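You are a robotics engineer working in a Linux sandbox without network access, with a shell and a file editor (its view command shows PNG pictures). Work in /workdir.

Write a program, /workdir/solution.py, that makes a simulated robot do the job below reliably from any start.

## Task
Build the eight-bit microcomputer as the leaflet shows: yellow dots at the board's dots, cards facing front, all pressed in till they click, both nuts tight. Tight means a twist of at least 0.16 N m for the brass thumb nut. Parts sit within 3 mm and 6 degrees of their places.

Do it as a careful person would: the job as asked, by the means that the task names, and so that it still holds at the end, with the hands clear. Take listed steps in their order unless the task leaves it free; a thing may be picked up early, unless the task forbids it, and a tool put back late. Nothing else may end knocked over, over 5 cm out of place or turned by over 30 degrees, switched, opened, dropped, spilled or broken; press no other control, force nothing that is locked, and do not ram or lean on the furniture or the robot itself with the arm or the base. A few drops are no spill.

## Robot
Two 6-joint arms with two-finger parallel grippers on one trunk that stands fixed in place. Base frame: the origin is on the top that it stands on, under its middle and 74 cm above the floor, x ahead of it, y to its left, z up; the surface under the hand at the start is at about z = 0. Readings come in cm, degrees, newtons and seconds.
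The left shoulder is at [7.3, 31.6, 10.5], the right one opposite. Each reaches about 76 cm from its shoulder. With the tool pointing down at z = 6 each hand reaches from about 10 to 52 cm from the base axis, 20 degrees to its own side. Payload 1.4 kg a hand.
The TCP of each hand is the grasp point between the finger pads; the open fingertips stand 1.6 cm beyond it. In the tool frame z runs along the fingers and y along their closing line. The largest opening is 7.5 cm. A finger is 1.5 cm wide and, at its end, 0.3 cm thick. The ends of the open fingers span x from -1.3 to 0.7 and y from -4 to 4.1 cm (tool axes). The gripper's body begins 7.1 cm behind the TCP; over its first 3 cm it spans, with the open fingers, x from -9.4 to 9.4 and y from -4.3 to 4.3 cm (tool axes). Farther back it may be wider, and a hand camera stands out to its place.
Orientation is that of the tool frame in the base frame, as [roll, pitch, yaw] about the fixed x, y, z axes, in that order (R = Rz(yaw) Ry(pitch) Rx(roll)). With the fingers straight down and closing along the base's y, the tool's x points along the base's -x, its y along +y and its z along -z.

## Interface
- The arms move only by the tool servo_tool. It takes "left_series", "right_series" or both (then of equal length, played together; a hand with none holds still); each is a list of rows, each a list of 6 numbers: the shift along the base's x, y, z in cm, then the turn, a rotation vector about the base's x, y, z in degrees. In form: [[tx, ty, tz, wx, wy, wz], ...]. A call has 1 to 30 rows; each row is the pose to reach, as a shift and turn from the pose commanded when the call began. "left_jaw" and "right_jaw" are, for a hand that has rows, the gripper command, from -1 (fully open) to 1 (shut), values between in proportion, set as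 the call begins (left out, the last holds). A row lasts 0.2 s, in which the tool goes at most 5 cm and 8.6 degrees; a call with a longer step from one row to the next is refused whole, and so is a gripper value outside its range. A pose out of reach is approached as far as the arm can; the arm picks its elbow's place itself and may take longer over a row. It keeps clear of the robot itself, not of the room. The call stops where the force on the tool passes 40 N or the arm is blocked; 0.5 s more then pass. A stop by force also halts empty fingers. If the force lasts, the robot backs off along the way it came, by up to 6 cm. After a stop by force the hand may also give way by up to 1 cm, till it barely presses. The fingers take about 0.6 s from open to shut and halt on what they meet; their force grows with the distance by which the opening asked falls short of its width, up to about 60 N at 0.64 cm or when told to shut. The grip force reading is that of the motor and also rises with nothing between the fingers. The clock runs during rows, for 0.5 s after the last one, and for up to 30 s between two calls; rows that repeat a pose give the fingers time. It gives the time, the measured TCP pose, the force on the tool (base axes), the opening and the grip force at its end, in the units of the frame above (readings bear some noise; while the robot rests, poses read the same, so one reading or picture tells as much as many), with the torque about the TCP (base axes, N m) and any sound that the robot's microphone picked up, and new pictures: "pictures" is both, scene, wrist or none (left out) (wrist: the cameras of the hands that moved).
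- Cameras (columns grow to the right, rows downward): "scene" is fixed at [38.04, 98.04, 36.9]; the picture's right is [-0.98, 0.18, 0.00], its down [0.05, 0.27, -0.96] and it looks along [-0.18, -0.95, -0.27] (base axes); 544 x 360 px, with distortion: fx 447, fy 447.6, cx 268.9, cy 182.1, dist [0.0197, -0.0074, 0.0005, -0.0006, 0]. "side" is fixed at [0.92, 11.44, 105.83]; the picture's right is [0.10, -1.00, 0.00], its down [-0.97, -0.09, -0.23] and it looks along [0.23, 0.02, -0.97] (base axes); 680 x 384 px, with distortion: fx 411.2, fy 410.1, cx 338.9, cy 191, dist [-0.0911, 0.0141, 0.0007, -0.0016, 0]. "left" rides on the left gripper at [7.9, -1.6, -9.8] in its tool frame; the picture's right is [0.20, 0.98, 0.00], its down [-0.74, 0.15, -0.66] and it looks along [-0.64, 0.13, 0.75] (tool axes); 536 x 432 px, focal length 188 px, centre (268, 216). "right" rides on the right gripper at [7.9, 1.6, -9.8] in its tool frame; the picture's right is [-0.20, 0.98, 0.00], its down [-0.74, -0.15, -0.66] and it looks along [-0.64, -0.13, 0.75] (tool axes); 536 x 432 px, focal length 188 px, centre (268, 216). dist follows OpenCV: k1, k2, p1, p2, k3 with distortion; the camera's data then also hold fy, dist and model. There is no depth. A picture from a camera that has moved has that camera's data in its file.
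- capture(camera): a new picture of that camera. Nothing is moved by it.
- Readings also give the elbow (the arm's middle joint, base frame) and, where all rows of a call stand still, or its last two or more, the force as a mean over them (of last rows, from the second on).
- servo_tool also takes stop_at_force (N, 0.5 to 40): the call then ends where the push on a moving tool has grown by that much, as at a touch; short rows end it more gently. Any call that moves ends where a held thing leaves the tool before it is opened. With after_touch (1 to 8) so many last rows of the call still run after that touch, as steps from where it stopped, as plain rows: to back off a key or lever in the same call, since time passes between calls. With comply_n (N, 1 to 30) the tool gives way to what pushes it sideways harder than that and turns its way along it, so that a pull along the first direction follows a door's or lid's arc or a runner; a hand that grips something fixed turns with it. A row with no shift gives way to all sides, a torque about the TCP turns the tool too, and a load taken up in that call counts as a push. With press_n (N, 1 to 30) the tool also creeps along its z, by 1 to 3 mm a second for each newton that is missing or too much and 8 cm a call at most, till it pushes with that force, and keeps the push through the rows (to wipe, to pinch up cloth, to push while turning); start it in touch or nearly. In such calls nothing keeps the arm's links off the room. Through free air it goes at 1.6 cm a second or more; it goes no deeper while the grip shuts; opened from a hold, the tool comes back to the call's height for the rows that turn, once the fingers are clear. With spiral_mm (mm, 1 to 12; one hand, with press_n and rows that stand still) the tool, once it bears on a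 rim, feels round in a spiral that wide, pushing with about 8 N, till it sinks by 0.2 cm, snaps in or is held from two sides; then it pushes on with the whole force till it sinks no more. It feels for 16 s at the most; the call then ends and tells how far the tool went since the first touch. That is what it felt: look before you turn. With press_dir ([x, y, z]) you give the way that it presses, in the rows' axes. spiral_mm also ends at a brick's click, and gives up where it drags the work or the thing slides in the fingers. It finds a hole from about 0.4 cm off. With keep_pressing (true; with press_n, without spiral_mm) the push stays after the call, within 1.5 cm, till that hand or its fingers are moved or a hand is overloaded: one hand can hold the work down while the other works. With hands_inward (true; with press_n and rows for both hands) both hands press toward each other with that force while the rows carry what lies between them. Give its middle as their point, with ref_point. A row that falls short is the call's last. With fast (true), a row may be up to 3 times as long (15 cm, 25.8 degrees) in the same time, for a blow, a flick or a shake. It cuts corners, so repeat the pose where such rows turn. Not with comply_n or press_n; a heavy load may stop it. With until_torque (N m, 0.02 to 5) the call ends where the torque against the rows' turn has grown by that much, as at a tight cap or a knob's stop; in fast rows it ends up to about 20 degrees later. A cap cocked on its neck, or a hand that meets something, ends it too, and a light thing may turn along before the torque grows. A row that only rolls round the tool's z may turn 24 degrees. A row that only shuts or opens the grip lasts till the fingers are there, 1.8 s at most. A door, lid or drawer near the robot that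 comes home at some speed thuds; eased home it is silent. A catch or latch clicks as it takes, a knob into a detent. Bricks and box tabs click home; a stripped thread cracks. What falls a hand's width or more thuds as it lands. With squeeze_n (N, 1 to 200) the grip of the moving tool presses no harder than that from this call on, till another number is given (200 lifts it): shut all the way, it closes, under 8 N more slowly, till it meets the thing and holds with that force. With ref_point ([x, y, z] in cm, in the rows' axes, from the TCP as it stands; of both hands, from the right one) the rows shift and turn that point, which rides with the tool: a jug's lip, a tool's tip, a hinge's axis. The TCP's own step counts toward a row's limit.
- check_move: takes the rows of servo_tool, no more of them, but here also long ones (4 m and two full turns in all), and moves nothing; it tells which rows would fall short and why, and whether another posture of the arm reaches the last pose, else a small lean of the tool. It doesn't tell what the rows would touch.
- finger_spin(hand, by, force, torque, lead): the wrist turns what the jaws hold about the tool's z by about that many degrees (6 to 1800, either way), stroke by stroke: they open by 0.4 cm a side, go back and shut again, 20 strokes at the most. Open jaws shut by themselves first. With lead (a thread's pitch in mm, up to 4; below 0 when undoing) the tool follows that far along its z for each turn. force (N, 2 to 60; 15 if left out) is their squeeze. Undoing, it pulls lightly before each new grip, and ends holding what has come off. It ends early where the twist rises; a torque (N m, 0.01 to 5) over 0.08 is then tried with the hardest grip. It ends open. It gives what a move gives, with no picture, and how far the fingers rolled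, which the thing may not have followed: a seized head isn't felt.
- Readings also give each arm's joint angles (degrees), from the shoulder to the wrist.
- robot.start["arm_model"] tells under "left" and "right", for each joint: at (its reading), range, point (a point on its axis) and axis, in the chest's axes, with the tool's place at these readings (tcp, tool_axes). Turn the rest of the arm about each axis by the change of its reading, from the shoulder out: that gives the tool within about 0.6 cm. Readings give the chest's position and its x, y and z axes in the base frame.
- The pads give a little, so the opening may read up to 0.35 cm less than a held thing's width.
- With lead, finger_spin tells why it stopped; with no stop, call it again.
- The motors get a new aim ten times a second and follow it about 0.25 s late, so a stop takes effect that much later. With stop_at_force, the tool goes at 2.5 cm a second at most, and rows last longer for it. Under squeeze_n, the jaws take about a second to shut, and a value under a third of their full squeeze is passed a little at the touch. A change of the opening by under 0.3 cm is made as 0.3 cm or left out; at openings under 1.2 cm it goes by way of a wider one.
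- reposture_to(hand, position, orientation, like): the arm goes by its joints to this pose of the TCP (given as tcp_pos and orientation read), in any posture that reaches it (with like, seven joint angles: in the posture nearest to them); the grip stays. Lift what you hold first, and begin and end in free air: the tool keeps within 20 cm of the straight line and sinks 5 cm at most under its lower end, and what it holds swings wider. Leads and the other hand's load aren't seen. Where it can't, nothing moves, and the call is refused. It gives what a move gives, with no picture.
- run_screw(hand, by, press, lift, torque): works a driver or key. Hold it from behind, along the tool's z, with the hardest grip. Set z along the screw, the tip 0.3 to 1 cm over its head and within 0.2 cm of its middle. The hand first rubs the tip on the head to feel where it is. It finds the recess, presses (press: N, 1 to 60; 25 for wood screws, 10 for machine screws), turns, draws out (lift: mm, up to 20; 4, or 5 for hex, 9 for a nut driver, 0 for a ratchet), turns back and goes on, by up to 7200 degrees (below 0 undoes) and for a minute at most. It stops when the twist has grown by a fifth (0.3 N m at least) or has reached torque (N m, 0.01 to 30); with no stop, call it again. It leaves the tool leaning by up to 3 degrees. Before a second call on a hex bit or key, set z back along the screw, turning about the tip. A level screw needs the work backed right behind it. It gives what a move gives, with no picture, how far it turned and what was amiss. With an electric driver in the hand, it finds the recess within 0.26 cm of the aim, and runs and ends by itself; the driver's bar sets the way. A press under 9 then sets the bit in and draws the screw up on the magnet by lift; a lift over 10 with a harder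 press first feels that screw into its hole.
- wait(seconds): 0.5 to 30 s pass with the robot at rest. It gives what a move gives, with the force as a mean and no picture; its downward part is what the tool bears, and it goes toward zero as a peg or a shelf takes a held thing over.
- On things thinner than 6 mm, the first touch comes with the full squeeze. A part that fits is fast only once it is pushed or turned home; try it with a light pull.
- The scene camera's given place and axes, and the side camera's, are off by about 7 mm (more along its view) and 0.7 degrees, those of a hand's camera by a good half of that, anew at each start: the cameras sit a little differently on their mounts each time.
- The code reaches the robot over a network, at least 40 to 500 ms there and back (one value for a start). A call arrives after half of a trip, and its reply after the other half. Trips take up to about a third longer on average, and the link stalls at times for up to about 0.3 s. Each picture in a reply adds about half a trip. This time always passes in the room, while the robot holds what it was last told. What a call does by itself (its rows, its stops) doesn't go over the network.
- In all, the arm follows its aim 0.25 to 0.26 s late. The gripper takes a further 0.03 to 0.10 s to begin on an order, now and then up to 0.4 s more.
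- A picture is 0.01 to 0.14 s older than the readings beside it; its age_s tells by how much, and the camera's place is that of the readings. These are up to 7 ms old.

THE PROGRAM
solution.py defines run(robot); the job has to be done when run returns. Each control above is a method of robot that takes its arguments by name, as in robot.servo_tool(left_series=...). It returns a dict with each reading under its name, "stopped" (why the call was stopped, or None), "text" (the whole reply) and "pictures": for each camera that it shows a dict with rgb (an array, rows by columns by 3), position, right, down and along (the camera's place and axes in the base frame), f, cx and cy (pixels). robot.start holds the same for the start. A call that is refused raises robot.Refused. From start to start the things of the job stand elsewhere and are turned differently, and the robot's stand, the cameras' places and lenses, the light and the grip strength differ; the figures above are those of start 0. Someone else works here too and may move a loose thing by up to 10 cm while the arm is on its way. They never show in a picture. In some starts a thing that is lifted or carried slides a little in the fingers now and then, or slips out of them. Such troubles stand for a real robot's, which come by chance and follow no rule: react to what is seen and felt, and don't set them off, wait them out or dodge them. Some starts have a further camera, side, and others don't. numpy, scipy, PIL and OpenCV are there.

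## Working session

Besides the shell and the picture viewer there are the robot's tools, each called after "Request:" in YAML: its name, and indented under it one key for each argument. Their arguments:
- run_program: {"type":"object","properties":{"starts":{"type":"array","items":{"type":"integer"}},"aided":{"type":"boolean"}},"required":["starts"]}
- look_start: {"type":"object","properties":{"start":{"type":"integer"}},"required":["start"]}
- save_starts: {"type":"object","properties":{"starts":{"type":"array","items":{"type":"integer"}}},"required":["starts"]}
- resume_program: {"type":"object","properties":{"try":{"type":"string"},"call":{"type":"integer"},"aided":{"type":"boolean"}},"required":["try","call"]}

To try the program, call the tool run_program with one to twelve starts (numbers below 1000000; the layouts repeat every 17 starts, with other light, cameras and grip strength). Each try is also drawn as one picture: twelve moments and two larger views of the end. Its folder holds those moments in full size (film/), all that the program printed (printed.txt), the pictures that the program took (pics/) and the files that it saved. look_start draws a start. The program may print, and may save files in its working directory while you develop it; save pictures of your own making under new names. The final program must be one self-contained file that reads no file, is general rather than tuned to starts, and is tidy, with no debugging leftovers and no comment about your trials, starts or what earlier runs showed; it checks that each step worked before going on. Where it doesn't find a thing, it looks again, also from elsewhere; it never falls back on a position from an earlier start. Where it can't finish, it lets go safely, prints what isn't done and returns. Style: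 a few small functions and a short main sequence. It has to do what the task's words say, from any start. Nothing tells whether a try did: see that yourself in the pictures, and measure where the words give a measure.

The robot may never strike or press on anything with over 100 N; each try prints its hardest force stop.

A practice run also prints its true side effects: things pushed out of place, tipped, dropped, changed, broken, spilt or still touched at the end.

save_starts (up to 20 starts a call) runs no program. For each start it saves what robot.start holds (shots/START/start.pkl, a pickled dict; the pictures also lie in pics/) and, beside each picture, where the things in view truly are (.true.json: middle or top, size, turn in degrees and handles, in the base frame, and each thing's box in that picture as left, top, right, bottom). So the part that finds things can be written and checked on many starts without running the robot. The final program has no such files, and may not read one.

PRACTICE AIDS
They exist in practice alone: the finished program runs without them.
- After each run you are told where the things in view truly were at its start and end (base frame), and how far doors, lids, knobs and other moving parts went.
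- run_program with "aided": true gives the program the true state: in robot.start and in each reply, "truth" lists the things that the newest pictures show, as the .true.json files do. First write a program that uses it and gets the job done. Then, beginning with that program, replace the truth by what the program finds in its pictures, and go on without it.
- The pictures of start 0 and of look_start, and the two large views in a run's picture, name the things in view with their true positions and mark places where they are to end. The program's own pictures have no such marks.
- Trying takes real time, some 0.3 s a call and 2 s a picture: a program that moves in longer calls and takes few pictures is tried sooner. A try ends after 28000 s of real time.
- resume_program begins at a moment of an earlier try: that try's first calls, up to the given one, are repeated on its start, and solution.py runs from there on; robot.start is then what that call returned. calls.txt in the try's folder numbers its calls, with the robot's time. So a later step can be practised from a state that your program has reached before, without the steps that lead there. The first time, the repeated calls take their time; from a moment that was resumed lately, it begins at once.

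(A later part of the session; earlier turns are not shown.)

```bash
cd /workdir; cat src/d_arm.py; cat src/c_kit.py
```

```text
# ---------------------------------------------------------------- the arms

SHOULDERS = {"left": np.array([6, 30, 10.5]), "right": np.array([6, -30, 10.5])}
MOUNTS = {"left": pose([7.9, -1.6, -9.8], [-34.37, -27.97, 74.67]),
          "right": pose([7.9, 1.6, -9.8], [-29.58, -36.22, 96.78])}
LINKS = np.array([[2, 0, 0], [0, 0, 26.4], [-6, 0, 24.5], [0, 0, 7.4], [0, 0, 0], [4.4, 16.63, 0]])
AXES, FLANGE = np.eye(3)[[2, 1, 1, 1, 0, 1]], pose(turn=[-90, 0, 0])
LOWEST, HIGHEST = np.array([-140, -88, 22, -88, 15, -118]), np.array([140, 118, 175, 88, 165, 118])
# How far a joint trails its command by friction, either way, and by weight; its stiffness in N cm a degree.
FRICTION, DROOP = np.array([0.48, 1.35, 0.85, 0.7, 0.65, 0.8]), np.array([0, 0, -0.5, -0.15, 0, 0])
STIFFNESS = np.radians([8000, 8000, 8000, 1000, 1000, 1000])


def chain(side, q):
    """The frames of the six joints and of the tool."""
    frames = [pose(SHOULDERS[side])]
    for axis, link, angle in zip(AXES, LINKS, q):
        frames.append(frames[-1] @ pose(turn=axis * angle) @ pose(link))
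    return frames[:6] + [frames[6] @ FLANGE]


def joints_for(side, T):
    """The joint angles for tool poses."""
    wrist = T[..., :3, :] @ [-4.4, 0, -16.63, 1] - SHOULDERS[side]
    swing = np.arctan2(wrist[..., 1], wrist[..., 0])
    back = Rotation.from_rotvec(-swing.reshape(-1, 1) * AXES[0]).as_matrix().reshape(*swing.shape, 3, 3)
    M = back @ T[..., :3, :3] @ FLANGE[:3, :3].T
    pitch = np.arctan2(-M[..., 0, 1], -M[..., 2, 1]) + np.pi
    r, z = norm(wrist[..., :2], axis=-1) - 2 - 7.4 * np.sin(pitch), wrist[..., 2] - 7.4 * np.cos(pitch)
    upper, fore = 26.4, np.hypot(6, 24.5)
    bend = np.arccos(np.clip((r * r + z * z - upper ** 2 - fore ** 2) / (2 * upper * fore), -1, 1))
    shoulder = np.arctan2(r, z) - np.arctan2(fore * np.sin(bend), upper + fore * np.cos(bend))
    elbow = bend + np.arctan2(6, 24.5)
    return np.degrees(np.stack([swing, shoulder, elbow, pitch - shoulder - elbow, np.arccos(np.clip(M[..., 1, 1], -1, 1)),
                                np.arctan2(M[..., 1, 0], -M[..., 1, 2])], -1))


def room(q):
    """How far joint angles stay inside their limits."""
    return (np.minimum(q - LOWEST, HIGHEST - q) / [1, 1, 2, 1, 1, 1]).min(-1)


def levers(side, q, point):
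    """Each joint's torque for a downward unit force at a point of the tool."""
    *joints, tool = chain(side, q)
    return np.array([-np.cross(T[:3, :3] @ axis, apply(tool, point) - T[:3, 3])[2] for T, axis in zip(joints, AXES)])


def fingers(gap, bulk=0.0):
    def ring(s, x0, x1, y0, y1, z):
        return np.array([[x, s * (gap / 2 + y), z] for x, y in ((x0, y0), (x1, y0), (x1, y1), (x0, y1))])[::s]
    return [(ring(s, -4.5, 0.61 + bulk / 5, 0.18, 1.31 + bulk, -3), ring(s, -0.56, 0.71, -0.02, 0.2, 1.48), FINGER)
            for s in (1, -1)]


def finger_points(gap):
    rings = np.array([low + (high - low) * k for low, high, _ in fingers(gap) for k in (-0.5, 0, 0.35, 0.7, 1)])
    heels = grid([-9.4, -7], np.outer([1, -1], [gap / 2, gap / 2 + 2.3]).ravel(), [-4.5])
    return np.vstack([*rings, *(rings + np.roll(rings, 1, 1)) / 2, heels])


class Arm:
    """One arm with its camera. Its pose is what the readings tell, set right by the errors learnt so far."""

    def __init__(self, robot, side, errors):
        self.robot, self.side, self.mount = robot, side, MOUNTS[side]
        self.errors, self.bias, self.strength = errors, np.zeros(6), 0
        self.held, self.work, self.gain = None, None, np.float32(1)
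        self.note(robot.start)
        self.aim, self.astray = self.read, False

    def note(self, reply):
        T = pose(reply[self.side + "_tcp_pos"])
        T[:3, :3] = Rotation.from_euler("xyz", reply[self.side + "_orientation"], degrees=True).as_matrix()
        self.read, self.gap = joints_for(self.side, T), reply[self.side + "_finger_gap"]
        self.force, self.twist = reply[self.side + "_ft_force"][2], reply[self.side + "_wrist_torque"][2]
        self.listen(reply)

    def listen(self, reply):
        """A click tells that the part at work has gone home, a pop that it has come out again."""
        heard = reply["text"].partition("heard:")[2]
        if self.work and self.work.clicks and re.search("snap|click|pop", heard):
            self.work.fast = "pop" not in heard

    def skew(self, q, errors):
        """True joint angles less their readings: offsets, and sag under the hand's weight."""
        return errors[:6] + np.r_[0, errors[6:], 0] * levers(self.side, q, [-4.4, 0, -13]) / 30

    @property
    def pose(self):
        return self.tool_at(self.read)

    @property
    def camera(self):
        return self.pose @ self.mount

    def tool_at(self, q):
        return chain(self.side, q + self.skew(q, self.errors))[-1]

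    def solve(self, T):
        """The joint readings at which the tool truly has this pose."""
        q = joints_for(self.side, T)
        return q - self.skew(q - self.skew(q, self.errors), self.errors)

    def strain(self, T, lift):
        """What it costs to work at these tool poses and lift from them; endless where it can't be done."""
        spare = np.minimum(*(room(joints_for(self.side, up(z) @ T) - self.errors[:6]) for z in (0, lift)))
        return np.where(spare > 3, np.maximum(10 - spare, 0) ** 2 * 0.6, np.inf)

    def series(self, aims):
        """The rows that take the command on through these joint readings."""
        now, *poses = (chain(self.side, q)[-1] for q in [self.aim, *aims])
        rows = [np.zeros(6)]
        for T in poses:
            turn = split(T @ inv(now))[3:]
            turn = min((turn, turn - 360 * unit(turn)), key=lambda way: norm(way - rows[-1][3:]))
            rows.append(np.r_[T[:3, 3] - now[:3, 3], turn])
        return {self.side + "_series": np.array(rows[1:]).tolist()}

    def shortfalls(self, aims):
        """Which of these joint commands would bring the arm against the robot itself."""
        text = self.robot.check_move(**self.series(np.clip(aims, LOWEST + 0.3, HIGHEST - 0.3)))["text"]
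        return [int(row) - 1 for rows in re.findall(r"short: row ([\d, ]+)", text) for row in rows.split(",")]

    def hindrance(self, T):
        """What it costs that the robot's body or a joint's end is near at a tool pose; endless where it is in the way."""
        shifts = [(0, 0, -0.6)] + [(x, y, z) for z in (-1.3, 2) for x, y in ((1, 0), (0, 1), (-1, 0), (0, -1))]
        near = [self.solve(pose(shift) @ T) + DROOP for shift in shifts]
        aims = [*np.linspace(self.aim, self.solve(up(4) @ T), 7)[1:], *near, self.pressing(self.solve(T), 22)]
        short = self.shortfalls(np.clip(aims, LOWEST + 1, HIGHEST - 1))
        return np.inf if 6 in short else 9 * (sum(row > 4 for row in short) + np.sum(room(np.array(near)) < 2))

    def play(self, aims, wary=False, **options):
        """Commands these joint readings, one to a row; if wary, only those for which the robot's body leaves room."""
        aims, text = np.clip(aims, LOWEST + 0.3, HIGHEST - 0.3), ""
        for batch in np.split(aims, range(24, len(aims), 24)):
            if wary:
                batch = list(np.delete(batch, self.shortfalls(batch), 0)) or [self.aim]
            reply = self.robot.servo_tool(**self.series(batch), **options)
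            self.aim, text = batch[-1], text + reply["text"]
            self.note(reply)
            if reply["stopped"]:
                self.aim, self.astray = self.read, True
                if "until_torque" in options and "torque" in reply["stopped"]:
                    return
                raise (Slip if "left the tool" in reply["stopped"] else Setback)("the %s arm was %s" % (self.side, reply["stopped"]))
            if self.held and self.gap < self.held.width - 0.4:
                raise Slip("the %s slipped out" % self.held.name)
        if "out of reach" in text:
            raise OutOfReach("the %s arm fell short" % self.side)

    def resync(self):
        """Makes the commanded pose known again; for free air only."""
        T = chain(self.side, self.read)[-1]
        angles = Rotation.from_matrix(T[:3, :3]).as_euler("xyz", degrees=True)
        with suppress(self.robot.Refused):
            reply = self.robot.reposture_to(hand=self.side, position=T[:3, 3].tolist(), orientation=angles.tolist())
            self.aim, self.astray, self.bias = self.read, False, np.zeros(6)
            self.note(reply)

    def between(self, a, b, pace):
        A, B = chain(self.side, a)[-1], chain(self.side, b)[-1]
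        count = int(max(norm(B[:3, 3] - A[:3, 3]) * 1.2 / pace, np.abs(b - a).max() / pace / 1.5,
                        norm(split(B @ inv(A))[3:]) / pace / 1.5)) + 1
        return list(np.linspace(a, b, count + 1)[1:])

    def follow(self, path, pace=3, press=0, **options):
        """Moves through joint readings, with the command ahead of each joint by its friction; it may press down meanwhile."""
        last, lead, aims = self.read, self.aim - self.read - DROOP, [self.aim]
        for goal in path:
            for q in self.between(last, goal, pace):
                lead = np.clip(lead + 10 * (q - last), -FRICTION, FRICTION)
                aims += self.between(aims[-1], q + DROOP + lead + press * levers(self.side, q, FINGERTIP) / STIFFNESS, 3.6)
                last = q
        self.play(aims[1:] + aims[-1:], **options)

    def travel(self, path):
        """Follows a path through free air, where falling a little short does no harm."""
        try:
            self.follow(path)
        except OutOfReach:
            self.resync()

    def go(self, T, pace=1.5, **options):
        """Moves the tool along a straight line."""
        start = self.pose
        step = split(inv(start) @ T)
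        count = int(max(norm(step[:3]), norm(step[3:]) / 3) / pace) + 1
        self.follow([self.solve(start @ pose(step[:3] * k / count, step[3:] * k / count))
                     for k in range(1, count + 1)], pace, **options)

    def downward(self, T):
        return self.solve(up(-0.5) @ T) - self.solve(up(0.5) @ T)

    def settle(self, T, point, within):
        """Brings a point of the tool exactly to its place at T, by short run-ups from above."""
        goal, down = self.solve(T), self.downward(T)
        way = np.where(down < 0, -1, 1)
        for attempt in range(10):
            miss = apply(self.pose, point) - apply(T, point)
            if attempt and norm(miss * [1, 1, 0.4]) < within * (1 + attempt / 10) and norm(split(inv(T) @ self.pose)[3:]) < 1:
                break
            if attempt:
                self.bias = self.bias + np.clip((goal - self.read) / min(attempt, 2), -1.5, 1.5)
            if np.abs(self.bias).max() > 3:
                self.bias = np.zeros(6)
                raise Setback("something is in the %s arm's way" % self.side)
            end = goal + DROOP + way * FRICTION + self.bias
            back = end - way * (2 * FRICTION + 0.7) - 0.3 * down
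            self.play(self.between(self.aim, back, 2) + list(np.linspace(back, end, 5)) + [end], wary=True)

    def lower(self, depth):
        """Goes on straight down from a settled pose; what it meets is pressed only lightly.

        How hard the robot's body lets it press there is checked beforehand, since a check is deaf to clicks.
        """
        touch = self.solve(up(0.3 - depth) @ self.pose)
        self.strength = 3 * min(self.shortfalls([self.pressing(touch, force) for force in range(5, 42, 3)]), default=99)
        end = self.aim + self.solve(up(-depth) @ self.pose) - self.read
        self.play(list(np.linspace(self.aim, end, int(depth / 0.25) + 2)[1:]) + [end], wary=True)

    def pressing(self, q, force, point=FINGERTIP):
        """The command with which a point of the tool presses straight down, with nothing to the sides, at these readings."""
        way = np.clip(5 * self.downward(self.tool_at(q)), -1, 1)
        return q + DROOP + force * levers(self.side, q, point) / STIFFNESS + (force > 0) * way * FRICTION

    def push(self, force, point=FINGERTIP):
        """Presses down on what the tool touches; 0 lets the arm go slack."""
        end = self.pressing(self.read, min(force, self.strength), point)
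        self.play(self.between(self.aim, end, 0.7) + [end])

    def jaws(self, gap, squeeze=200):
        self.play([self.aim] * (7 if gap == 0 else 4), squeeze_n=squeeze, **{self.side + "_jaw": 1 - min(gap, 7.5) / 3.75})

    def snap(self):
        reply = self.robot.capture(camera=self.side)
        self.image = reply["pictures"][self.side]["rgb"] * self.gain
        self.listen(reply)

    def hidden(self, solids=()):
        """The pixels that the hand, and these solids in its frame, cover."""
        mask = np.zeros((432, 536), np.uint8)
        mask[FREE_ROWS:] = 1
        for low, high, _ in moved(fingers(self.gap, 0.5) + list(solids), inv(self.mount)):
            cv2.fillConvexPoly(mask, cv2.convexHull(pixels(np.vstack([low, high])).round().astype(np.int32)), 1)
        return cv2.dilate(mask, np.ones((5, 5), np.uint8))

    def calibrate(self, views):
        """Learns the camera's colour cast from the blue table, and its seat from where it shows the fingers."""
        colours = np.array([view.image[:FREE_ROWS:3, ::3] for view in views]).reshape(-1, 3)
        blueness = (colours[:, 2] + 20) / (colours[:, 0] + 20)
        self.gain = np.float32(TABLE / np.median(colours[blueness > np.percentile(blueness, 75)], 0))
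        image = np.mean([view.image for view in views], 0) * self.gain
        model, nothing = Model(fingers(self.gap), 0.15), np.zeros(image.shape[:2], np.uint8)
        fits = [track(image, nothing, model, inv(self.mount) @ flat(x, y), (0.3, 0.3, 0.3, 0.05, 0.05, 0.05), WIDE)
                for x, y in grid(steps(0.6, 0.6), steps(0.6, 0.6))]
        self.mount = inv(max(fits, key=lambda fit: fit[1])[0])
        for view in views:
            view.image, view.mount = view.image * self.gain, self.mount

    def lowest(self):
        """The height of the fingertips' lowest corner."""
        return apply(self.pose, grid([-0.56, 0.71], [-self.gap / 2, self.gap / 2], FINGERTIP[2:]))[:, 2].min()


# ---------------------------------------------------------------- the kit, as the leaflet shows it

GREEN, BLACK, IVORY, YELLOW = (44, 83, 51), (50, 45, 40), (165, 152, 127), (207, 180, 70)
STEEL, BRASS, GOLD, WOOD = (135, 133, 130), (125, 90, 30), (170, 130, 65), (115, 80, 52)
BEIGE, FINGER = (178, 163, 146), (55, 52, 50)
PCB_TOP, SOCKET_TOP, SLOT_TOP, SHOULDER, STUD_TOP = 1.4, 1.83, 2.6, 8.0, 9.8
SLOT_X, POST_Y, TRAY_FLOOR, RACK_FLOOR, CARD_LEAN = -6.2, 8.2, 0.4, 0.8, 2.3
# name, colour, the body's length, width and top; the socket's x, y, length, width and contact row
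CHIPS = [("processor", (202, 187, 159), 5.2, 1.53, 0.8, 5.8, 6.2, 5.35, 2.05, 0.762),
         ("first memory chip", BLACK, 3.7, 1.38, 0.8, 3.0, 2.2, 3.83, 2.05, 0.762),
         ("second memory chip", BLACK, 3.7, 1.38, 0.8, 8.8, 2.2, 3.83, 2.05, 0.762),
         ("window chip", (122, 114, 112), 3.7, 1.52, 0.8, 3.0, -1.8, 3.83, 2.05, 0.762),
         ("timer", (111, 65, 100), 3.17, 1.53, 0.8, 8.8, -1.8, 3.32, 2.05, 0.762),
         ("clock", SILVER, 2.0, 1.4, 0.9, 3.0, -6.0, 2.06, 1.33, 0.381),
         ("relay", (43, 66, 120), 2.0, 1.5, 1.9, 8.8, -6.0, 2.06, 1.57, 0.508)]
# name, colour, the slot's y
CARDS = [("red card", (110, 40, 36), 5.2), ("yellow card", (160, 122, 31), 2.6), ("blue card", (44, 57, 90), 0),
         ("white card", (150, 135, 120), -2.6), ("black card", (41, 37, 34), -5.2)]
# How far the mouth of its seat lies above a part's place, how far it must sink under what light push to have entered,
# its play, and a spot beside the mouth (with its height) on which it can be set to learn how it sits in the hand.
Seating = namedtuple("Seating", "depth entry nudge play rest")
SEATING = {"chip": Seating(0.36, 0.065, 8, 0.13, (0.5, 0, 0)), "card": Seating(0.8, 0.11, 10, 0.22, (1.2, 0, 0)),
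           "bar": Seating(1.8, 0.25, 2, 0.22, (0.6, 0, 0)), "nut": Seating(0.8, 0.15, 2, 0.2, (0, 2.8, -0.8))}
# A tight nut's twist in N m, the least that it turns on its way down the stud, and one step of a stroke.
TIGHT, THREAD, TURN = 0.42, 1950, 6
FINGERTIP = np.array([0.07, 0, 1.66])


def hold(height, yaw, tilt, back=0):
    """The tool in a part's frame: fingertips at that height, tilted about their closing line."""
    lift = 0.3 * abs(np.sin(np.radians(tilt)))
    return flat(0, 0, yaw, height + lift) @ pose([-back, 0, 0], [0, 180 + tilt, 0]) @ pose(-FINGERTIP)


class Thing:
    """Something with a shape, whose pose is kept relative to its host: a stand, a hand or the table."""

    def __init__(self, name, solids, colour, step=0.3):
        self.name, self.solids, self.colour, self.step = name, solids, colour, step
        self.model, self.looks = Model(solids, step), {}
        self.host = self.local = None
        corners = [np.vstack(solid[:2]) for solid in solids]
        self.lows, self.highs = np.array([c.min(0) for c in corners]), np.array([c.max(0) for c in corners])
        self.peaks = np.vstack([high for _, high, _ in solids])

    @property
    def pose(self):
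        return self.local if self.host is None else self.host.pose @ self.local

    def put(self, T, host=None):
        self.host, self.local = host, T if host is None else inv(host.pose) @ T

    def likeness(self, image, hidden, poses, ground=TABLE, grain=None):
        if (ground, grain) not in self.looks:
            self.looks[ground, grain] = swatches(self.solids, grain or 2 * self.step, ground)
        return likeness(image, hidden, self.looks[ground, grain], poses)

    def distance(self, points):
        return outside(apply(inv(self.pose), points), self.lows * [1, 1, 0], self.highs)


class Part(Thing):
    """A thing to be fitted: its seat on the board, how it goes in and how it is held."""

    def __init__(self, name, kind, solids, seat, width, height, yaws, turns=(0,)):
        super().__init__(name, solids, solids[0][2], {"chip": 0.1, "card": 0.2}.get(kind, 0.16))
        self.kind, self.seat, self.width, self.height, self.yaws, self.turns = kind, seat, width, height, yaws, turns
        self.depth, self.entry, self.nudge, self.play, self.rest, self.clicks = *SEATING[kind], kind in ("chip", "card")
        self.top, self.mark = self.highs[:, 2].max(), solids[1][1].mean(0)
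        self.source, self.chosen, self.failed, self.landings, self.turned = None, [], Counter(), 0, 0
        self.fast = self.done = False

    def slack(self, rise):
        """How freely a fit may shift and turn it while it lies at rest."""
        lean = {"card": 3, "bar": 1}.get(self.kind, 0.1)
        return 0.5, 0.5, rise, lean, 0.1, 0.01 if self.kind == "nut" else 4

    def pads(self):
        """While it is held: an upright frame on the part, at the fingertips, with y along their closing line."""
        tips = inv(self.local) @ pose(FINGERTIP)
        return flat(*tips[:2, 3], np.degrees(np.arctan2(-tips[0, 1], tips[1, 1])), self.height)


class Rack(Thing):
    """The block in which the cards stand, in any order. They hide most of it, so their colours count too."""

    def __init__(self, cards):
        super().__init__("rack", [box(0, 0, 11.2, 21.2, 0, 1.6, WOOD)], WOOD)
        self.cards, self.home = cards, None
        self.slots = flat(0, steps(8.4, 4.2), 0, RACK_FLOOR) @ pose(turn=[CARD_LEAN, 0, 0])

    def tabs(self, image, hidden, poses):
        """The likeness of each card that is still to be taken, in each slot, at each pose of the rack."""
        places = (poses @ self.slots[:, None]).reshape(-1, 4, 4)
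        return np.reshape([card.likeness(image, hidden, places, None) for card in self.cards if card.host in (None, self)],
                          (-1, len(self.slots), len(poses)))

    def likeness(self, image, hidden, poses, *_):
        tabs = self.tabs(image, hidden, poses).max(1)
        return (super().likeness(image, hidden, poses) ** 3 * tabs.prod(0)) ** (1 / (3 + len(tabs)))


def make_board():
    solids = [box(0, 0, 25.6, 19.2, 1.14, 1.18, STEEL), box(0, 0, 24.55, 18.35, 1.18, PCB_TOP, GREEN)]
    solids += [box(SLOT_X, y, 7.65, 1.21, PCB_TOP, SLOT_TOP, IVORY) for _, _, y in CARDS]
    for *_, x, y, length, width, row in CHIPS:
        solids += [box(x, y, length, width, PCB_TOP, SOCKET_TOP, BLACK),
                   disc(x - length / 2 - 0.51, y, 0.255, PCB_TOP, PCB_TOP + 0.01, YELLOW, 8)]
        solids += [box(x, y + s * row, length - 0.31, 0.38, SOCKET_TOP, SOCKET_TOP + 0.01, GOLD) for s in (-1, 1)]
    for y in (POST_Y, -POST_Y):
        solids += [disc(SLOT_X, y, 0.42, PCB_TOP, SHOULDER, BRASS, 6, 30),
                   disc(SLOT_X, y, 0.2, SHOULDER, STUD_TOP, STEEL, 8)]
    return Thing("board", solids, GREEN)


def make_tray():
    solids = [box(0, 0, 17.8, 25.8, 0, TRAY_FLOOR, BEIGE)]
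    for s in (-1, 1):
        solids += [box(s * 8.75, 0, 0.3, 25.8, TRAY_FLOOR, 0.95, BEIGE), box(0, s * 12.75, 17.2, 0.3, TRAY_FLOOR, 0.95, BEIGE)]
    return Thing("tray", solids, BEIGE)


def make_parts():
    """The parts in the leaflet's order. A part's frame stands at the middle of its underside."""
    parts = []
    for name, colour, length, width, top, x, y, *_ in CHIPS:
        solids = [box(0, 0, length, width, 0.4, top, colour), disc(0.33 - length / 2, 0, 0.25, top, top + 0.01, YELLOW)]
        if name in ("processor", "timer"):
            solids.append(box(-0.2, 0, 1, 0.95, top, top + 0.03, GOLD))
        parts.append(Part(name, "chip", solids, flat(x, y, 0, SOCKET_TOP - 0.36), length,
                          max(0.42, top - 0.9), (90, -90)))
    for name, colour, y in CARDS:
        solids = [box(0, 0, 9.2, 0.16, 0.8, 6.1, colour), box(0, 0, 4.2, 0.8, 5.2, 6.2, colour),
                  box(0, 0, 6.4, 0.16, 0, 0.8, GOLD)]
        parts.append(Part(name, "card", solids, flat(SLOT_X, y, 0, SLOT_TOP - 0.8), 0.8, 4.9, (0, 180)))
    solids = [box(0, 0, 1.8, 18.6, 0, 1, SILVER)] + [disc(0, y, 0.28, 1, 1.01, BLACK, 20) for y in (POST_Y, -POST_Y)]
    parts.append(Part("bar", "bar", solids, flat(SLOT_X, 0, 0, SHOULDER), 1.8, 0.3, (90, -90), (0, 180)))
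    for name, y in (("back nut", POST_Y), ("front nut", -POST_Y)):
        solids = [disc(0, 0, 1.17, 0.5, 1.3, (155, 112, 36), 16), disc(0, 0, 0.22, 1.3, 1.31, BLACK, 8)]
        parts.append(Part(name, "nut", solids, flat(SLOT_X, y, 0, SHOULDER + 1), 2.34, 0.45, range(0, 360, 30), range(0, 360, 15)))
    return parts
```

```bash
cd /workdir; cat src/e_bench.py; cat dev.py | head -150; cat mk.py; cat build.sh; ls; ls runs 2>/dev/null | tail -20
```

```text
# ---------------------------------------------------------------- the bench: where things are, and ways between them

HAND = np.vstack([grid(np.linspace(-9.4, 9.4, 9), np.linspace(-4.3, 4.3, 5), [-7.1, -10]),
                  grid([-9.4, -4.4, 1], [-6, 6], [-11, -15]), grid([10.5], [-3, 3], [-9, -12])])
BODY = np.array([[[-9.4, -4.3, -15], [-9.4, -4.3, -7.1]], [[9.4, 4.3, -7.1], [0.7, 4.3, -4.6]]])
LEAFLET_X = 52  # the leaflet stands beyond this, leaning back
PARKED = {"left": np.array([45, -3, 93, 80, 90, 0.0]), "right": np.array([-45, -3, 93, 80, 90, 0.0])}
# The least quality of a stand's fit, the least worth of a part's, and the quality that is good enough to learn from.
SEEN, FAINT, CLEAR = {"board": 0.22, "tray": 0.17, "rack": 0.15}, {"chip": 0.11, "card": 0.13, "nut": 0.11, "bar": 0.12}, 0.28
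Fit = namedtuple("Fit", "worth quality pose")


def best(fits):
    return max(fits, key=lambda fit: fit.worth, default=Fit(0, 0, None))


class Bench:
    """The arms and the things of the job."""

    def __init__(self, robot):
        # A Kalman filter's state: ten errors of each arm, then x, y and yaw of each stand.
        self.state, self.robot = np.zeros(29), robot
        self.spread = np.diag(np.array(([2.5] * 6 + [1, 1, 3, 3]) * 2 + [30] * 9) ** 2.0)
        self.arms = [Arm(robot, side, self.state[10 * k:10 * k + 10]) for k, side in enumerate(SHOULDERS)]
        self.board, self.tray, self.parts = make_board(), make_tray(), make_parts()
        self.rack = Rack([part for part in self.parts if part.kind == "card"])
        self.stands = [self.board, self.tray, self.rack]

    def learn(self, arm, stand, seen):
        """Refines an arm's errors from a stand, which lies flat on the table, as its camera saw it."""
        a, s = 10 * (arm.side == "right") + np.arange(10), 20 + 3 * self.stands.index(stand) + np.arange(3)

        def miss(state):
            tool = chain(arm.side, arm.read + arm.skew(arm.read, state[a]))[-1]
            return split(inv(tool) @ flat(*state[s]) @ inv(arm.mount @ seen))

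        T = arm.camera @ seen
        self.spread[s, s] += [0.003, 0.003, 0.02]
        for _ in range(2):
            J = np.zeros((6, 29))
            for k in np.r_[a, s]:
                J[:, k] = (miss(self.state + 0.01 * np.eye(29)[k]) - miss(self.state)) / 0.01
            total = J @ self.spread @ J.T + np.diag([0.2, 0.2, 0.2, 0.6, 0.6, 0.6]) ** 2
            error = miss(self.state)
            if error @ inv(total) @ error < 40 and self.spread[s[0], s[0]] < 100:
                break
            self.state[s], self.spread[s], self.spread[:, s] = [*T[:2, 3], yaw_of(T)], 0, 0
            self.spread[s, s] = 99
        else:
            return
        gain = self.spread @ J.T @ inv(total)
        self.state -= gain @ error
        self.spread -= gain @ J @ self.spread

    def known(self):
        return [thing for thing in self.stands + self.parts if thing.local is not None]

    def distance(self, points, skip=()):
        """How far points are from the robot's post and shoulders and from all known things but these."""
        shoulders = [np.maximum(norm(points[:, :2] - at[:2], axis=1) - 4.5, points[:, 2] - 15) for at in SHOULDERS.values()]
        things = [thing.distance(points) for thing in self.known() if thing not in skip]
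        return np.min([norm(points[:, :2], axis=1) - 2] + shoulders + things, 0)

    def scene(self, thing, T):
        """The model of a thing at T with the parts on it, among the other things."""
        own, others = list(thing.solids), []
        for other in self.known():
            if other.host is thing:
                own += moved(other.solids, other.local)
            elif other is not thing and norm(other.pose[:3, 3] - T[:3, 3]) < 22:
                others += moved(other.solids, inv(T) @ other.pose)
        return Model(own, thing.step, others)

    def sight(self, arm, thing, places, slack, tries=1, ground=TABLE, reaches=WIDE, pivot=np.eye(4)):
        """Fits of a thing to the arm's picture, from those of the places where its colours agree best."""
        hidden = arm.hidden(moved(arm.held.solids, arm.held.local) if arm.held not in (None, thing) else [])
        poses, fits = inv(arm.camera) @ places, []
        ends = np.hstack([places[:, :2] @ [*corner, 1] for corner in (thing.lows.min(0), thing.highs.max(0))])
        scores = thing.likeness(arm.image, hidden, poses, ground)
        if thing is self.tray:
            scores *= np.mean([part.likeness(arm.image, hidden, poses @ part.local, None, 0.4)
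                               for part in self.parts if part.host is thing] or [1], 0)
        for k in promising(scores, ends, tries, 5 * thing.step):
            T, quality = track(arm.image, hidden, self.scene(thing, places[k]), poses[k], slack, reaches, pivot)
            fits.append(Fit(thing.likeness(arm.image, hidden, T[None], ground)[0] * quality ** 0.5, quality, arm.camera @ T))
        return fits

    def see_stand(self, arm, stand, reach=0):
        """Fits a stand to the arm's picture. With reach, it may be that far off, and the arm's errors are learnt."""
        slack, pivot = np.array([0.4, 0.4, 0.3, 0.7, 0.7, 1]) * (4 if reach else 1), inv(stand.pose) @ pose(arm.pose[:3, 3])
        fits = [fit._replace(worth=1.15 * fit.worth) for fit in self.sight(arm, stand, stand.pose[None], slack, pivot=pivot)]
        for far, tries in ((reach, 3), (0, 1), (1.2, 6), (2.5 * reach, 8)) if reach else ():
            places = around(stand.pose, far, 0.6, steps(1.5 * far, 4))
            fits += self.sight(arm, stand, places, slack, tries, reaches=WIDEST, pivot=pivot)
            fits = [fit for fit in fits if fit.quality > SEEN[stand.name] + 0.08 * (norm((fit.pose - stand.pose)[:3, 3]) > 2)]
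            if best(fits).quality > CLEAR:
                break
        fit = best(fits)
        if fit.quality < SEEN[stand.name]:
            return False
        seen = inv(arm.camera) @ fit.pose
        if reach and fit.quality > CLEAR:
            self.learn(arm, stand, seen)
        stand.put(arm.camera @ seen)
        return True

    def see_part(self, arm, part, reach=0, rise=0.003):
        """Fits a part at rest to the arm's picture. It may be off by reach, and by rise in its height."""
        slack, ground = part.slack(rise), {None: TABLE, self.tray: BEIGE}.get(part.host)
        turns = [0] if part.kind == "nut" else steps(5 + 5 * reach, 2 if part.kind == "bar" else 5)
        if reach and part.kind == "chip":
            turns = np.r_[turns, turns + 180]
        reaches = WIDE if reach and part.kind == "bar" else NARROW
        fits = self.sight(arm, part, part.pose[None], slack, 1, ground, reaches)
        fits += self.sight(arm, part, around(part.pose, reach or 0.45, 0.15, turns), slack, 3, ground, reaches)
        if part.kind in ("chip", "nut"):
            marked = cv2.dilate(yellow(arm.image), np.ones((9, 9), np.uint8))
            fits = [fit for fit in fits if norm(split(inv(part.pose) @ fit.pose) / [1, 1, 1, 9, 9, 9]) < 1.2
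                    or sample(marked, pixels(apply(inv(arm.camera) @ fit.pose, [[part.mark]])))]
        fit = best(fit for fit in fits if fit.quality > 0.13)
        if fit.worth > FAINT[part.kind]:
            part.put(fit.pose, part.host)
        return fit.worth > FAINT[part.kind]

    def see_held(self, arm):
        """Fits the held part where it may have slid between the pads. A card, seen edge-on, tells nothing."""
        part, slack = arm.held, (0.3, 0.02, 0.003, 0.03, 0.03, 0.3)
        if part.kind != "card":
            pads = part.pads()
            slides = part.pose @ pads @ flat(steps(1, 0.1), 0) @ inv(pads)
            stays, moves = (best(self.sight(arm, part, places, slack, 2, None, NARROW, pads)) for places in (part.pose[None], slides))
            fit = moves if moves.worth > 1.15 * stays.worth else stays
            if fit.quality > 0.15:
                part.put(fit.pose, arm)

    def clearance(self, arm, q, gap, skip=()):
        """How far the hand, and what it holds, would stay from everything else at these joint readings."""
        tool = arm.tool_at(q)
        load = [apply(arm.held.local, arm.held.model.points[::5])] if arm.held else []
        points = apply(tool, np.vstack([HAND, finger_points(gap), *load]))
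        before_leaflet = (LEAFLET_X + 0.5 * points[:, 2] - points[:, 0])[points[:, 2] > 3]
        peaks = [outside(apply(inv(tool) @ thing.pose, thing.peaks), *BODY).min() for thing in self.known() if thing is not arm.held]
        return min(points[:, 2].min(), points[:len(HAND), 2].min() - 3, before_leaflet.min(),
                   self.distance(points, [arm.held, *skip]).min(), *peaks)

    def rise(self, arm, q, level):
        """A way straight up till the lowest point is at that level, leaning the hand where the wrist ends."""
        tool = arm.tool_at(q)
        foot = (tool @ arm.held.local)[:3, 3] if arm.held else apply(tool, FINGERTIP)
        axis, path, lean = apply(flat(0, 0, q[0]), [0, 1, 0]), [q], 0
        for height in np.linspace(0, level - foot[2], int(max(level - foot[2], 0) / 1.5) + 2)[1:] * (level > foot[2]):
            for lean in sorted(np.arange(-60, 61, 2), key=lambda a: abs(a - lean)):
                q = arm.solve(up(height) @ pose(foot, axis * lean) @ pose(-foot) @ tool)
                if room(q) > 1.5:
                    path.append(q)
                    break
        return path

    def make_way(self, arm=None):
        """Parks every arm but this one."""
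        for other in self.arms:
            if other is not arm and np.abs(other.read - PARKED[other.side]).max() > 8:
                other.travel(self.way(other, PARKED[other.side]))

    def travel(self, arm, goal):
        self.make_way(arm)
        arm.travel(self.way(arm, goal))

    def way(self, arm, goal):
        """The lowest way to joint readings that is clear."""
        ways = []
        enough = min(1.5, *(self.clearance(arm, q, arm.gap) - 0.3 for q in (arm.read, goal)))
        for level in (0, 4, 6.5, 9.5, 12, 15, 19):
            out, home = self.rise(arm, arm.read, level), self.rise(arm, goal, level)[::-1]
            path = out[1:] + arm.between(out[-1], home[0], 2) + home[1:]
            ways.append((min(self.clearance(arm, q, arm.gap) for q in path), path))
            if ways[-1][0] >= enough:
                break
        clear, path = max(ways, key=lambda way: way[0])
        if clear < min(enough, 0.3):
            raise Setback("no clear way for the %s arm" % arm.side)
        return path


import sys,pickle,time,os,traceback,zlib
sys.path.insert(0,'/workdir')
import prog
from prog import *
np.set_printoptions(precision=2,suppress=True,linewidth=200)
LOG=open('log.txt','w');ROBOT=[None];N=[0];LAST={};T0=time.time()
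def now(): return getattr(ROBOT[0],'_n',1)-1+N[0]
def say(*a): print('[%s]'%now(),*[str(x).replace('np.float64','') for x in a],file=LOG,flush=True)
def wrap(cls,name):
    def deco(f):
        old=getattr(cls,name)
        setattr(cls,name,lambda *a,**k:f(old,*a,**k));return f
    return deco
@wrap(Arm,'note')
def _(old,s,o):
    old(s,o);ROBOT[0]=s.robot;s.F=np.array(o[s.side+'_ft_force']);s.M=np.array(o[s.side+'_wrist_torque']);s.t=o['time'];s.ff=o[s.side+'_finger_force']
    extra=[l for l in o['text'].split('\n') if not any(l.startswith(x) for x in('time','left_','right_','chest','left joints','right joints','truth','stops so','stopped'))]
    if (extra or o['stopped']) and o is not s.robot.start: say('  !!',o['stopped'],extra)
Arm.__getstate__=lambda s:{k:v for k,v in s.__dict__.items() if k not in('robot','image')}
Arm.__copy__=lambda s:(lambda c:(c.__dict__.update(s.__dict__),c)[1])(Arm.__new__(Arm))
@wrap(Arm,'snap')
def _(old,s):
    robot=s.robot;got=[]
    class Spy:
        def capture(_,**k): got.append(robot.capture(**k));return got[0]
    s.robot=Spy();old(s);s.robot=robot;s.n=now();s.truth=got[0].get('truth')
    LAST.setdefault('snaps',[]).append(dict(n=s.n,side=s.side,read=s.read,gap=s.gap,mount=s.mount,gain=s.gain,errors=s.errors.copy(),truth=s.truth,held=s.held and (s.held.name,s.held.local)))
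def draw(image,hidden,model,T,z=2,crop=(0,0,536,262)):
    im=cv2.resize(np.ascontiguousarray(image.astype(np.uint8)[...,::-1]),None,fx=z,fy=z,interpolation=cv2.INTER_CUBIC)
    pts,out,step=model.edges(T,hidden)
    if len(pts):
        uv,n,w=nearest_edges(image,T,pts,out,step,1);r=((uv-pixels(apply(T,pts)))*n).sum(1);w=w/(1+(r/.45)**2)**2
        for p,k in zip((pixels(apply(T,pts))+.5)*z-.5,w): cv2.circle(im,tuple(int(round(a*16)) for a in p),10,(255,255,0) if k>.3 else (0,0,255),-1,cv2.LINE_AA,4)
    return im[crop[1]*z:crop[3]*z,crop[0]*z:crop[2]*z][::-1,::-1]
@wrap(prog,'track')
def _(old,image,hidden,model,start,*a):
    T,q=old(image,hidden,model,start,*a);LAST['track']=(image,hidden,model,T);LAST['q']=q;return T,q
def dump(tag,z=2,crop=(0,0,536,262)):
    cv2.imwrite('%04d_%s.jpg'%(now(),tag.replace(' ','_')),draw(*LAST['track'],z=z,crop=crop),[1,88])
def _keep(arm,thing): LAST.setdefault('fits',[]).append(dict(n=arm.n,side=arm.side,name=thing.name,T=LAST['track'][3],q=LAST['q'],on={p.name:p.local for p in BENCH[0].parts if p.host is thing},host=getattr(thing.host,'name',None) or getattr(thing.host,'side',None)))
BENCH=[None]
@wrap(Arm,'settle')
def _(old,s,T,point,*a,**k):
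    n=now();r=old(s,T,point,*a,**k);say('   settle',now()-n,apply(s.pose,point)-apply(T,point),split(inv(T)@s.pose)[3:],'bias',s.bias);return r
@wrap(Arm,'push')
def _(old,s,F,*a):
    P=s.pose;r=old(s,F,*a)
    if F: say('   push',F,s.F,apply(s.pose,FINGERTIP)-apply(P,FINGERTIP))
@wrap(Arm,'jaws')
def _(old,s,gap,*a):
    old(s,gap,*a)
    if gap==0: say('   grip',s.gap,s.ff)
@wrap(Arm,'follow')
def _(old,s,path,*a,**k):
    old(s,path,*a,**k)
    if k or (len(path)==1 and s.gap<2.5 and not s.held): say('   turn',s.twist,s.aim-s.read,s.gap)
@wrap(prog,'plan')
def _(old,b,part):
    t=time.time();r=old(b,part);g=r[1];say(' plan',part.name,r[0].side,'tilt %.0f'%np.degrees(np.arccos(-g[2,2])),r[0].solve(part.pose@g),None if r[2] is None else split(r[2]),'%.1fs'%(time.time()-t));return r
@wrap(prog,'strokes')
def _(old,b,part):
    r=old(b,part);say(' strokes',r[0].side,len(r[1])*6,'tilt %.0f'%np.degrees(np.arccos(-r[1][0][2,2])));return r
@wrap(prog,'stroke')
def _(old,b,arm,part,tools):
    r=old(b,arm,part,tools);say('  stroke',r,part.turned);return r
@wrap(prog,'start_thread')
def _(old,arm,part):
    P=arm.pose;old(arm,part);say('  started',part.turned,arm.F,arm.twist,'dz %.2f'%(apply(arm.pose,FINGERTIP)-apply(P,FINGERTIP))[2])
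@wrap(prog,'opening')
def _(old,b,part,T):
    r=old(b,part,T);say('   opening +%.1f'%(r-part.width));return r
for name in('insert','press_top','tighten','set_down','grip','gauge','swivel','recover','locate','withdraw'):
    wrap(prog,name)(lambda old,*a,name=name,**k:(say(' '+name),old(*a,**k))[1])
@wrap(prog,'gauge')
def _(old,b,arm,mouth,both):
    L=arm.held.local;old(b,arm,mouth,both)
    if both: say('  gauged both',split(inv(L)@arm.held.local))
@wrap(prog,'fit')
def _(old,b,part):
    BENCH[0]=b;save(b);say('FIT',part.name,'real %.0f cpu %.0f'%(time.time()-T0,time.process_time()))
    try: return old(b,part)
    except Setback as e: say('SETBACK',e);raise
@wrap(prog,'recover')
def _(old,b,part,*a):
    try: return old(b,part,*a)
    except Setback as e: say('SETBACK in recover',e);raise
@wrap(prog,'best')
def _(old,fits):
    r=old(fits);LAST['best']=r;return r
def note_fit(arm,thing,kind):
    f=LAST['best']
    LAST.setdefault('fits',[]).append(dict(n=arm.n,side=arm.side,name=thing.name,kind=kind,T=inv(arm.camera)@thing.pose,q=f.quality,w=f.worth,on={p.name:p.local for p in BENCH[0].parts if p.host is thing},host=getattr(thing.host,'name',None) or getattr(thing.host,'side',None)))
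@wrap(Bench,'see_stand')
def _(old,b,arm,stand,reach=0):
    BENCH[0]=b;P=stand.pose;r=old(b,arm,stand,reach);f=LAST['best'];note_fit(arm,stand,'stand')
    say('    see',stand.name,'' if r else 'NOT','w %.2f q %.2f'%f[:2],reach or '',split(inv(P)@stand.pose));return r
@wrap(Bench,'see_part')
def _(old,b,arm,part,*a):
    P=part.pose;r=old(b,arm,part,*a);f=LAST['best'];note_fit(arm,part,'part')
    say('    see',part.name,'' if r else 'NOT','w %.2f q %.2f'%f[:2],split(inv(P)@part.pose)[[0,1,2,5]]);return r
@wrap(Bench,'see_held')
def _(old,b,arm):
    part=arm.held;P=part.pose;old(b,arm);f=LAST['best'];note_fit(arm,part,'held')
    tr=true_rel(getattr(arm,'truth',None),part);e=split(inv(b.board.pose@part.seat)@part.pose)
    say('    held','w %.2f q %.2f'%f[:2],'moved %.2f'%norm((part.pose-P)[:3,3]),'rel',e[[0,1,2,5]],'true',tr)
@wrap(prog,'land')
def _(old,b,arm,T,*a,**k):
    r=old(b,arm,T,*a,**k);say('  landed',(T-arm.held.seat)[:3,3],'miss',r,'true',true_rel(getattr(arm,'truth',None),arm.held));return r
@wrap(prog,'correct_height')
def _(old,arm,part,rise): say('  height %.2f'%rise);old(arm,part,rise)
@wrap(Arm,'hindrance')
def _(old,s,T):
    robot=s.robot;got=[]
    class Spy:
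        def check_move(_,**k): got.append(robot.check_move(**k));return got[0]
    s.robot=Spy();r=old(s,T);s.robot=robot
    if r or 'short' in got[0]['text']: say('   hindrance',s.side,s.solve(T),r,got[0]['text'][:200])
    return r
@wrap(prog,'by_seat')
def _(old,b,part):
    r=old(b,part);say('  by_seat',r,split(inv(b.board.pose@part.seat)@part.pose));return r
@wrap(prog,'line_up')
def _(old,b,view,guess):
    r=old(b,view,guess);say('  line_up %.2f/%.2f'%r[:2],split(inv(guess)@r.pose),[round(c.local[1,3]/4.2) for c in b.rack.cards]);return r
@wrap(Arm,'listen')
def _(old,s,o):
    old(s,o)
    if 'heard' in o['text'] and s.side+'_tcp_pos' not in o: say('  !! heard in capture',o['text'][-60:])
@wrap(Bench,'sight')
def _(old,b,arm,thing,places,slack,tries=1,*a,**k):
    r=old(b,arm,thing,places,slack,tries,*a,**k)
    if tries==5: say('  confirm',thing.name,['%.2f/%.2f'%f[:2] for f in r],split(max(r,key=lambda f:f.worth).pose) if r else '')
    return r
@wrap(Arm,'calibrate')
def _(old,s,views): old(s,views);say('mount',s.side,split(s.mount@inv(MOUNTS[s.side])),'gain',s.gain)
@wrap(prog,'facing')
def _(old,view,card):
    r=old(view,card)
    if r: say('    facing',card.name,'%.2f'%r)
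    return r
@wrap(prog,'find_loose')
def _(old,b,parts,points):
    old(b,parts,points)
    for p in parts: say('  found',p.name,getattr(p.host,'name',None),split(p.local)[[0,1,2,5]])
@wrap(prog,'survey')
def _(old,b):
    BENCH[0]=b;old(b);say('SURVEYED',[split(t.pose)[[0,1,5]] for t in b.stands+[b.parts[12]]],[round(c.local[1,3],1) for c in b.rack.cards])
@wrap(prog,'draw_card')
def _(old,b,arm,card,slot):
    n=now();old(b,arm,card,slot);f=LAST['best']
# builds a self-contained solution.py with the dev logging appended
import re
p=open('prog.py').read();d=open('dev.py').read()
d=d.replace("sys.path.insert(0,'/workdir')\nimport prog\nfrom prog import *\n",'''class _G:
    def __getattr__(s,k): return globals()[k]
    def __setattr__(s,k,v): globals()[k]=v
prog=_G()
''')
d=d[:d.index("def load(f)")]+d[d.index("def true_rel"):]
d=d.replace("def save(b,name='state'): open","def save(b,name='state'): 0 and open")
open('solution.py','w').write(p+'\n\n'+d+'''
_run=run
def run(robot):
  try: _run(robot)
  except Exception: say(traceback.format_exc());print('crash')
  finally: finish()
''')
#!/bin/sh
cd /workdir; cat src/*.py > prog.py
__pycache__
an1.py
an2.py
ba0.py
ba1.py
ba2.py
ba3.py
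ba_in.pkl
ba_out.pkl
ba_out2.pkl
build.sh
cardp.py
clk.py
data.py
dev.py
dev_ctx4.py
e30.py
e31.py
e32.py
e33.py
e34.py
e35.py
e36.py
e37.py
e38.py
e39.py
edit.py
ev.py
fing.py
hv.py
hv2.py
hv3.py
kin.py
kreg.py
lan.py
layouts.pkl
lib.py
log.txt
mk.py
mont.py
nutz.py
ortho.py
pics
planmc.py
plantest.py
prog.py
prog_028.py
prog_029.py
prog_030.py
prog_032.py
prog_033.py
prog_034.py
prog_035.py
prog_038.py
prog_039.py
prog_040.py
prog_042.py
prog_044.py
prog_broken.py
prog_ctx3.py
prog_ctx7.py
rack.py
rack_ba.pkl
raw.py
reach.py
runs
shots
show.py
smoke.py
sol_035.py
sol_041_hack.py
solution.py
src
src_029b
start0
stub.py
sv.py
sweep.pkl
t1.py
t10.py
t11.py
t12.py
t13.py
t14.py
t15.py
t16.py
t17.py
t18.py
t19.py
t2.py
t20.py
t21.py
t22.py
t23.py
t3.py
t4.py
t5.py
t6.py
t7.py
t8.py
t9.py
tr.py
tray.py
tray_ba.pkl
trk.py
v
vw.py
x169.py
xp.py
042_start244
042_start245
043_start109
043_start143
043_start160
043_start194
043_start211
043_start245
044_start255
044_start256
044_start257
044_start258
044_start260
044_start262
044_start263
044_start265
044_start267
044_start268
044_start269
044_start271
```

```bash
cd /workdir; sed -n 150,200p dev.py; cat raw.py; ls runs/044_start262; head -c 1500 runs/044_start262/calls.txt; grep -n -i "click\|snap\|pop\|thud" runs/044_start262/calls.txt | cut -c1-200 | head -40
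```

```text
    n=now();old(b,arm,card,slot);f=LAST['best']
    say('  drawn',now()-n,'slot %.1f'%slot[1,3],'w %.2f q %.2f'%f[:2],split(inv(b.rack.pose@slot)@f.pose@slot),'dist %.2f'%norm((f.pose@slot-card.pose)[:3,3]))
DEAF=False
@wrap(Arm,'listen')
def _(old,s,o):
    if 'k' not in LAST and hasattr(s.robot,'start'):
        st=s.robot.start;LAST['k']=int(abs(st['left_tcp_pos'][0]*100)+abs(st['right_tcp_pos'][1]*100)+abs(st['right_ft_force'][0]*10))%4;say('deaf to',LAST['k'])
    w=getattr(s,'work',None)
    if DEAF and w and w.name==['timer','clock','second memory chip',''][LAST.get('k',3)] and not w.failed and 'heard' in o['text']:
        say('  DEAF on purpose');return
    old(s,o)
@wrap(prog,'came_along')
def _(old,b,arm,part,h):
    r=old(b,arm,part,h);f=LAST.get('best')
    if f is not None: say('  came_along',r,'q %.2f'%f.quality)
    return r
def save(b,name='state'): open('%s_%d.pkl'%(name,now()),'wb').write(zlib.compress(pickle.dumps(b)))
def finish():
    pickle.dump({k:LAST.get(k) for k in('snaps','fits')},open('data.pkl','wb'));say('END real %.0f cpu %.0f'%(time.time()-T0,time.process_time()))
def load(f):
    b=pickle.loads(zlib.decompress(open('/workdir/runs/'+f,'rb').read()))
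    for k,a in enumerate(b.arms): a.errors=b.state[10*k:10*k+10]
    return b
def resume(robot,f):
    b=load(f);N[0]=int(f[:-4].split('_')[-1])
    for a in b.arms: a.robot=robot;a.note(robot.start)
    return b
LAY=pickle.load(open('/workdir/layouts.pkl','rb'))
def layout(robot):
    B=[t for t in robot.start['truth'] if 'main' in t['name']][0]
    return min(range(17),key=lambda k:norm(np.array([t for t in LAY[k] if 'main' in t['name']][0]['centre'])-B['centre']))
def cheat(b,lay):
    L=LAY[lay]
    g=lambda n:[flat(*t['centre'][:2],t['yaw'],t['foot_top_z'][0]) for t in L if n in t['name']]
    b.board.put(g('main')[0]);b.tray.put(g('processor')[0]@flat(3.09,-4.77,0,-.4));b.rack.put(g('red c')[0]@flat(0,.12,0,-.8))
    src=[g('processor')[0],*g('memory'),g('window')[0],g('timer')[0],g('clock')[0],g('relay')[0]]+[g(c[0].split()[0]+' c')[0]@pose([0,.12,0],[2.3,0,0]) for c in CARDS]+g('bar')+g('nut')
    for p,T in zip(b.parts,src): p.put(T,dict(chip=b.tray,nut=b.tray,card=b.rack,bar=None)[p.kind])
def true_rel(truth,part):
    B=[t for t in truth or [] if 'main' in t['name']]
    if not B: return None
    S=flat(*B[0]['centre'][:2],B[0]['yaw'])@part.seat
    w=part.name.split();key=w[0]+' c' if part.kind=='card' else w[-2] if w[-1]=='chip' else w[-1]
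    C=[t for t in truth if key in t['name']]
    if not C: return None
    c=min(C,key=lambda t:norm(t['centre'][:2]-S[:2,3]))
    return np.r_[apply(inv(S),[*c['centre'][:2],c['foot_top_z'][0]]),(c['yaw']-B[0]['yaw']+180)%360-180,c['tilt']]
# raw.py RUN [cols=] [z=] n... : the wrist picture at or before each call, for runs without a log
import sys,glob,cv2,numpy as np
d='/workdir/runs/'+sys.argv[1];caps=[int(l.split()[0]) for l in open(d+'/calls.txt') if l.strip().endswith('capture')]
files=sorted([f for f in glob.glob(d+'/pics/*.png') if not f.split('/')[-1].startswith('000_')],key=lambda f:int(f.split('/')[-1].split('_')[0]))
cols,z,ims=4,.75,[]
for a in sys.argv[2:]:
    if a.startswith('cols='): cols=int(a[5:]);continue
    if a.startswith('z='): z=float(a[2:]);continue
    lo,hi=map(int,a.split('-')) if '-' in a else (None,int(a))
    ks=[k for k,c in enumerate(caps) if lo<=c<=hi] if lo else [max(k for k,c in enumerate(caps) if c<=hi)]
    for k in ks:
        im=np.ascontiguousarray(cv2.resize(cv2.imread(files[k])[:300],None,fx=z,fy=z,interpolation=cv2.INTER_CUBIC)[::-1,::-1]);cv2.putText(im,'%d %s'%(caps[k],files[k].split('_')[-1][0]),(3,14),0,.5,(0,255,255),1);ims.append(im)
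ims+=[0*ims[0]]*(-len(ims)%cols)
cv2.imwrite('/tmp/m.png',np.vstack([np.hstack(ims[i:i+cols]) for i in range(0,len(ims),cols)]));print(len(caps),len(files))
calls.txt
film
film.png
pics
printed.txt
solution.py
1 1.2 s reposture_to
2 3.5 s servo_tool
3 4.8 s reposture_to
4 7.0 s servo_tool
5 11.9 s servo_tool
6 17.8 s servo_tool
7 19.8 s servo_tool
8 20.4 s capture
9 24.7 s servo_tool
10 25.2 s capture
11 29.5 s servo_tool
12 30.0 s capture
13 34.4 s servo_tool
14 34.9 s capture
15 38.4 s servo_tool
16 44.4 s servo_tool
17 49.5 s servo_tool
18 50.0 s capture
19 54.4 s servo_tool
20 54.9 s capture
21 59.2 s servo_tool
22 59.8 s capture
23 64.1 s servo_tool
24 64.6 s capture
25 73.3 s servo_tool
26 79.2 s servo_tool
27 79.8 s capture
28 92.1 s servo_tool
29 98.1 s servo_tool
30 101.5 s servo_tool
31 102.0 s capture
32 115.8 s servo_tool
33 119.2 s servo_tool
34 122.3 s servo_tool
35 122.9 s capture
36 145.7 s servo_tool
37 146.2 s capture
38 161.1 s servo_tool
39 161.6 s capture
40 168.3 s servo_tool
41 168.8 s capture
42 174.5 s servo_tool
43 180.5 s servo_tool
44 183.6 s servo_tool
45 184.2 s capture
46 199.7 s servo_tool
47 200.3 s capture
48 219.5 s servo_tool
49 223.6 s servo_tool
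50 224.2 s check_move
51 224.8 s check_move
52 230.8 s servo_tool
53 234.1 s servo_tool
54 236.0 s servo_tool
55 236.6 s capture
56 238.4 s check_move
57 240.2 s servo_tool
58 240.7 s capture
59 241.9 s check_move
60 244.6 s servo_tool
61 245.2 s check_move
62 245.7 s check_move
63 248.6 s servo_tool
64 249.2 s check_move
65 252.0 s servo_tool
66 252.5 s check_move
67 255.4 s servo_tool
68 255.9 s capture
69 256.9 s check_move
70 259.7 s servo_tool
71 260.3 s check_move
72 263.2 s servo_tool
73 263.7 s 
```

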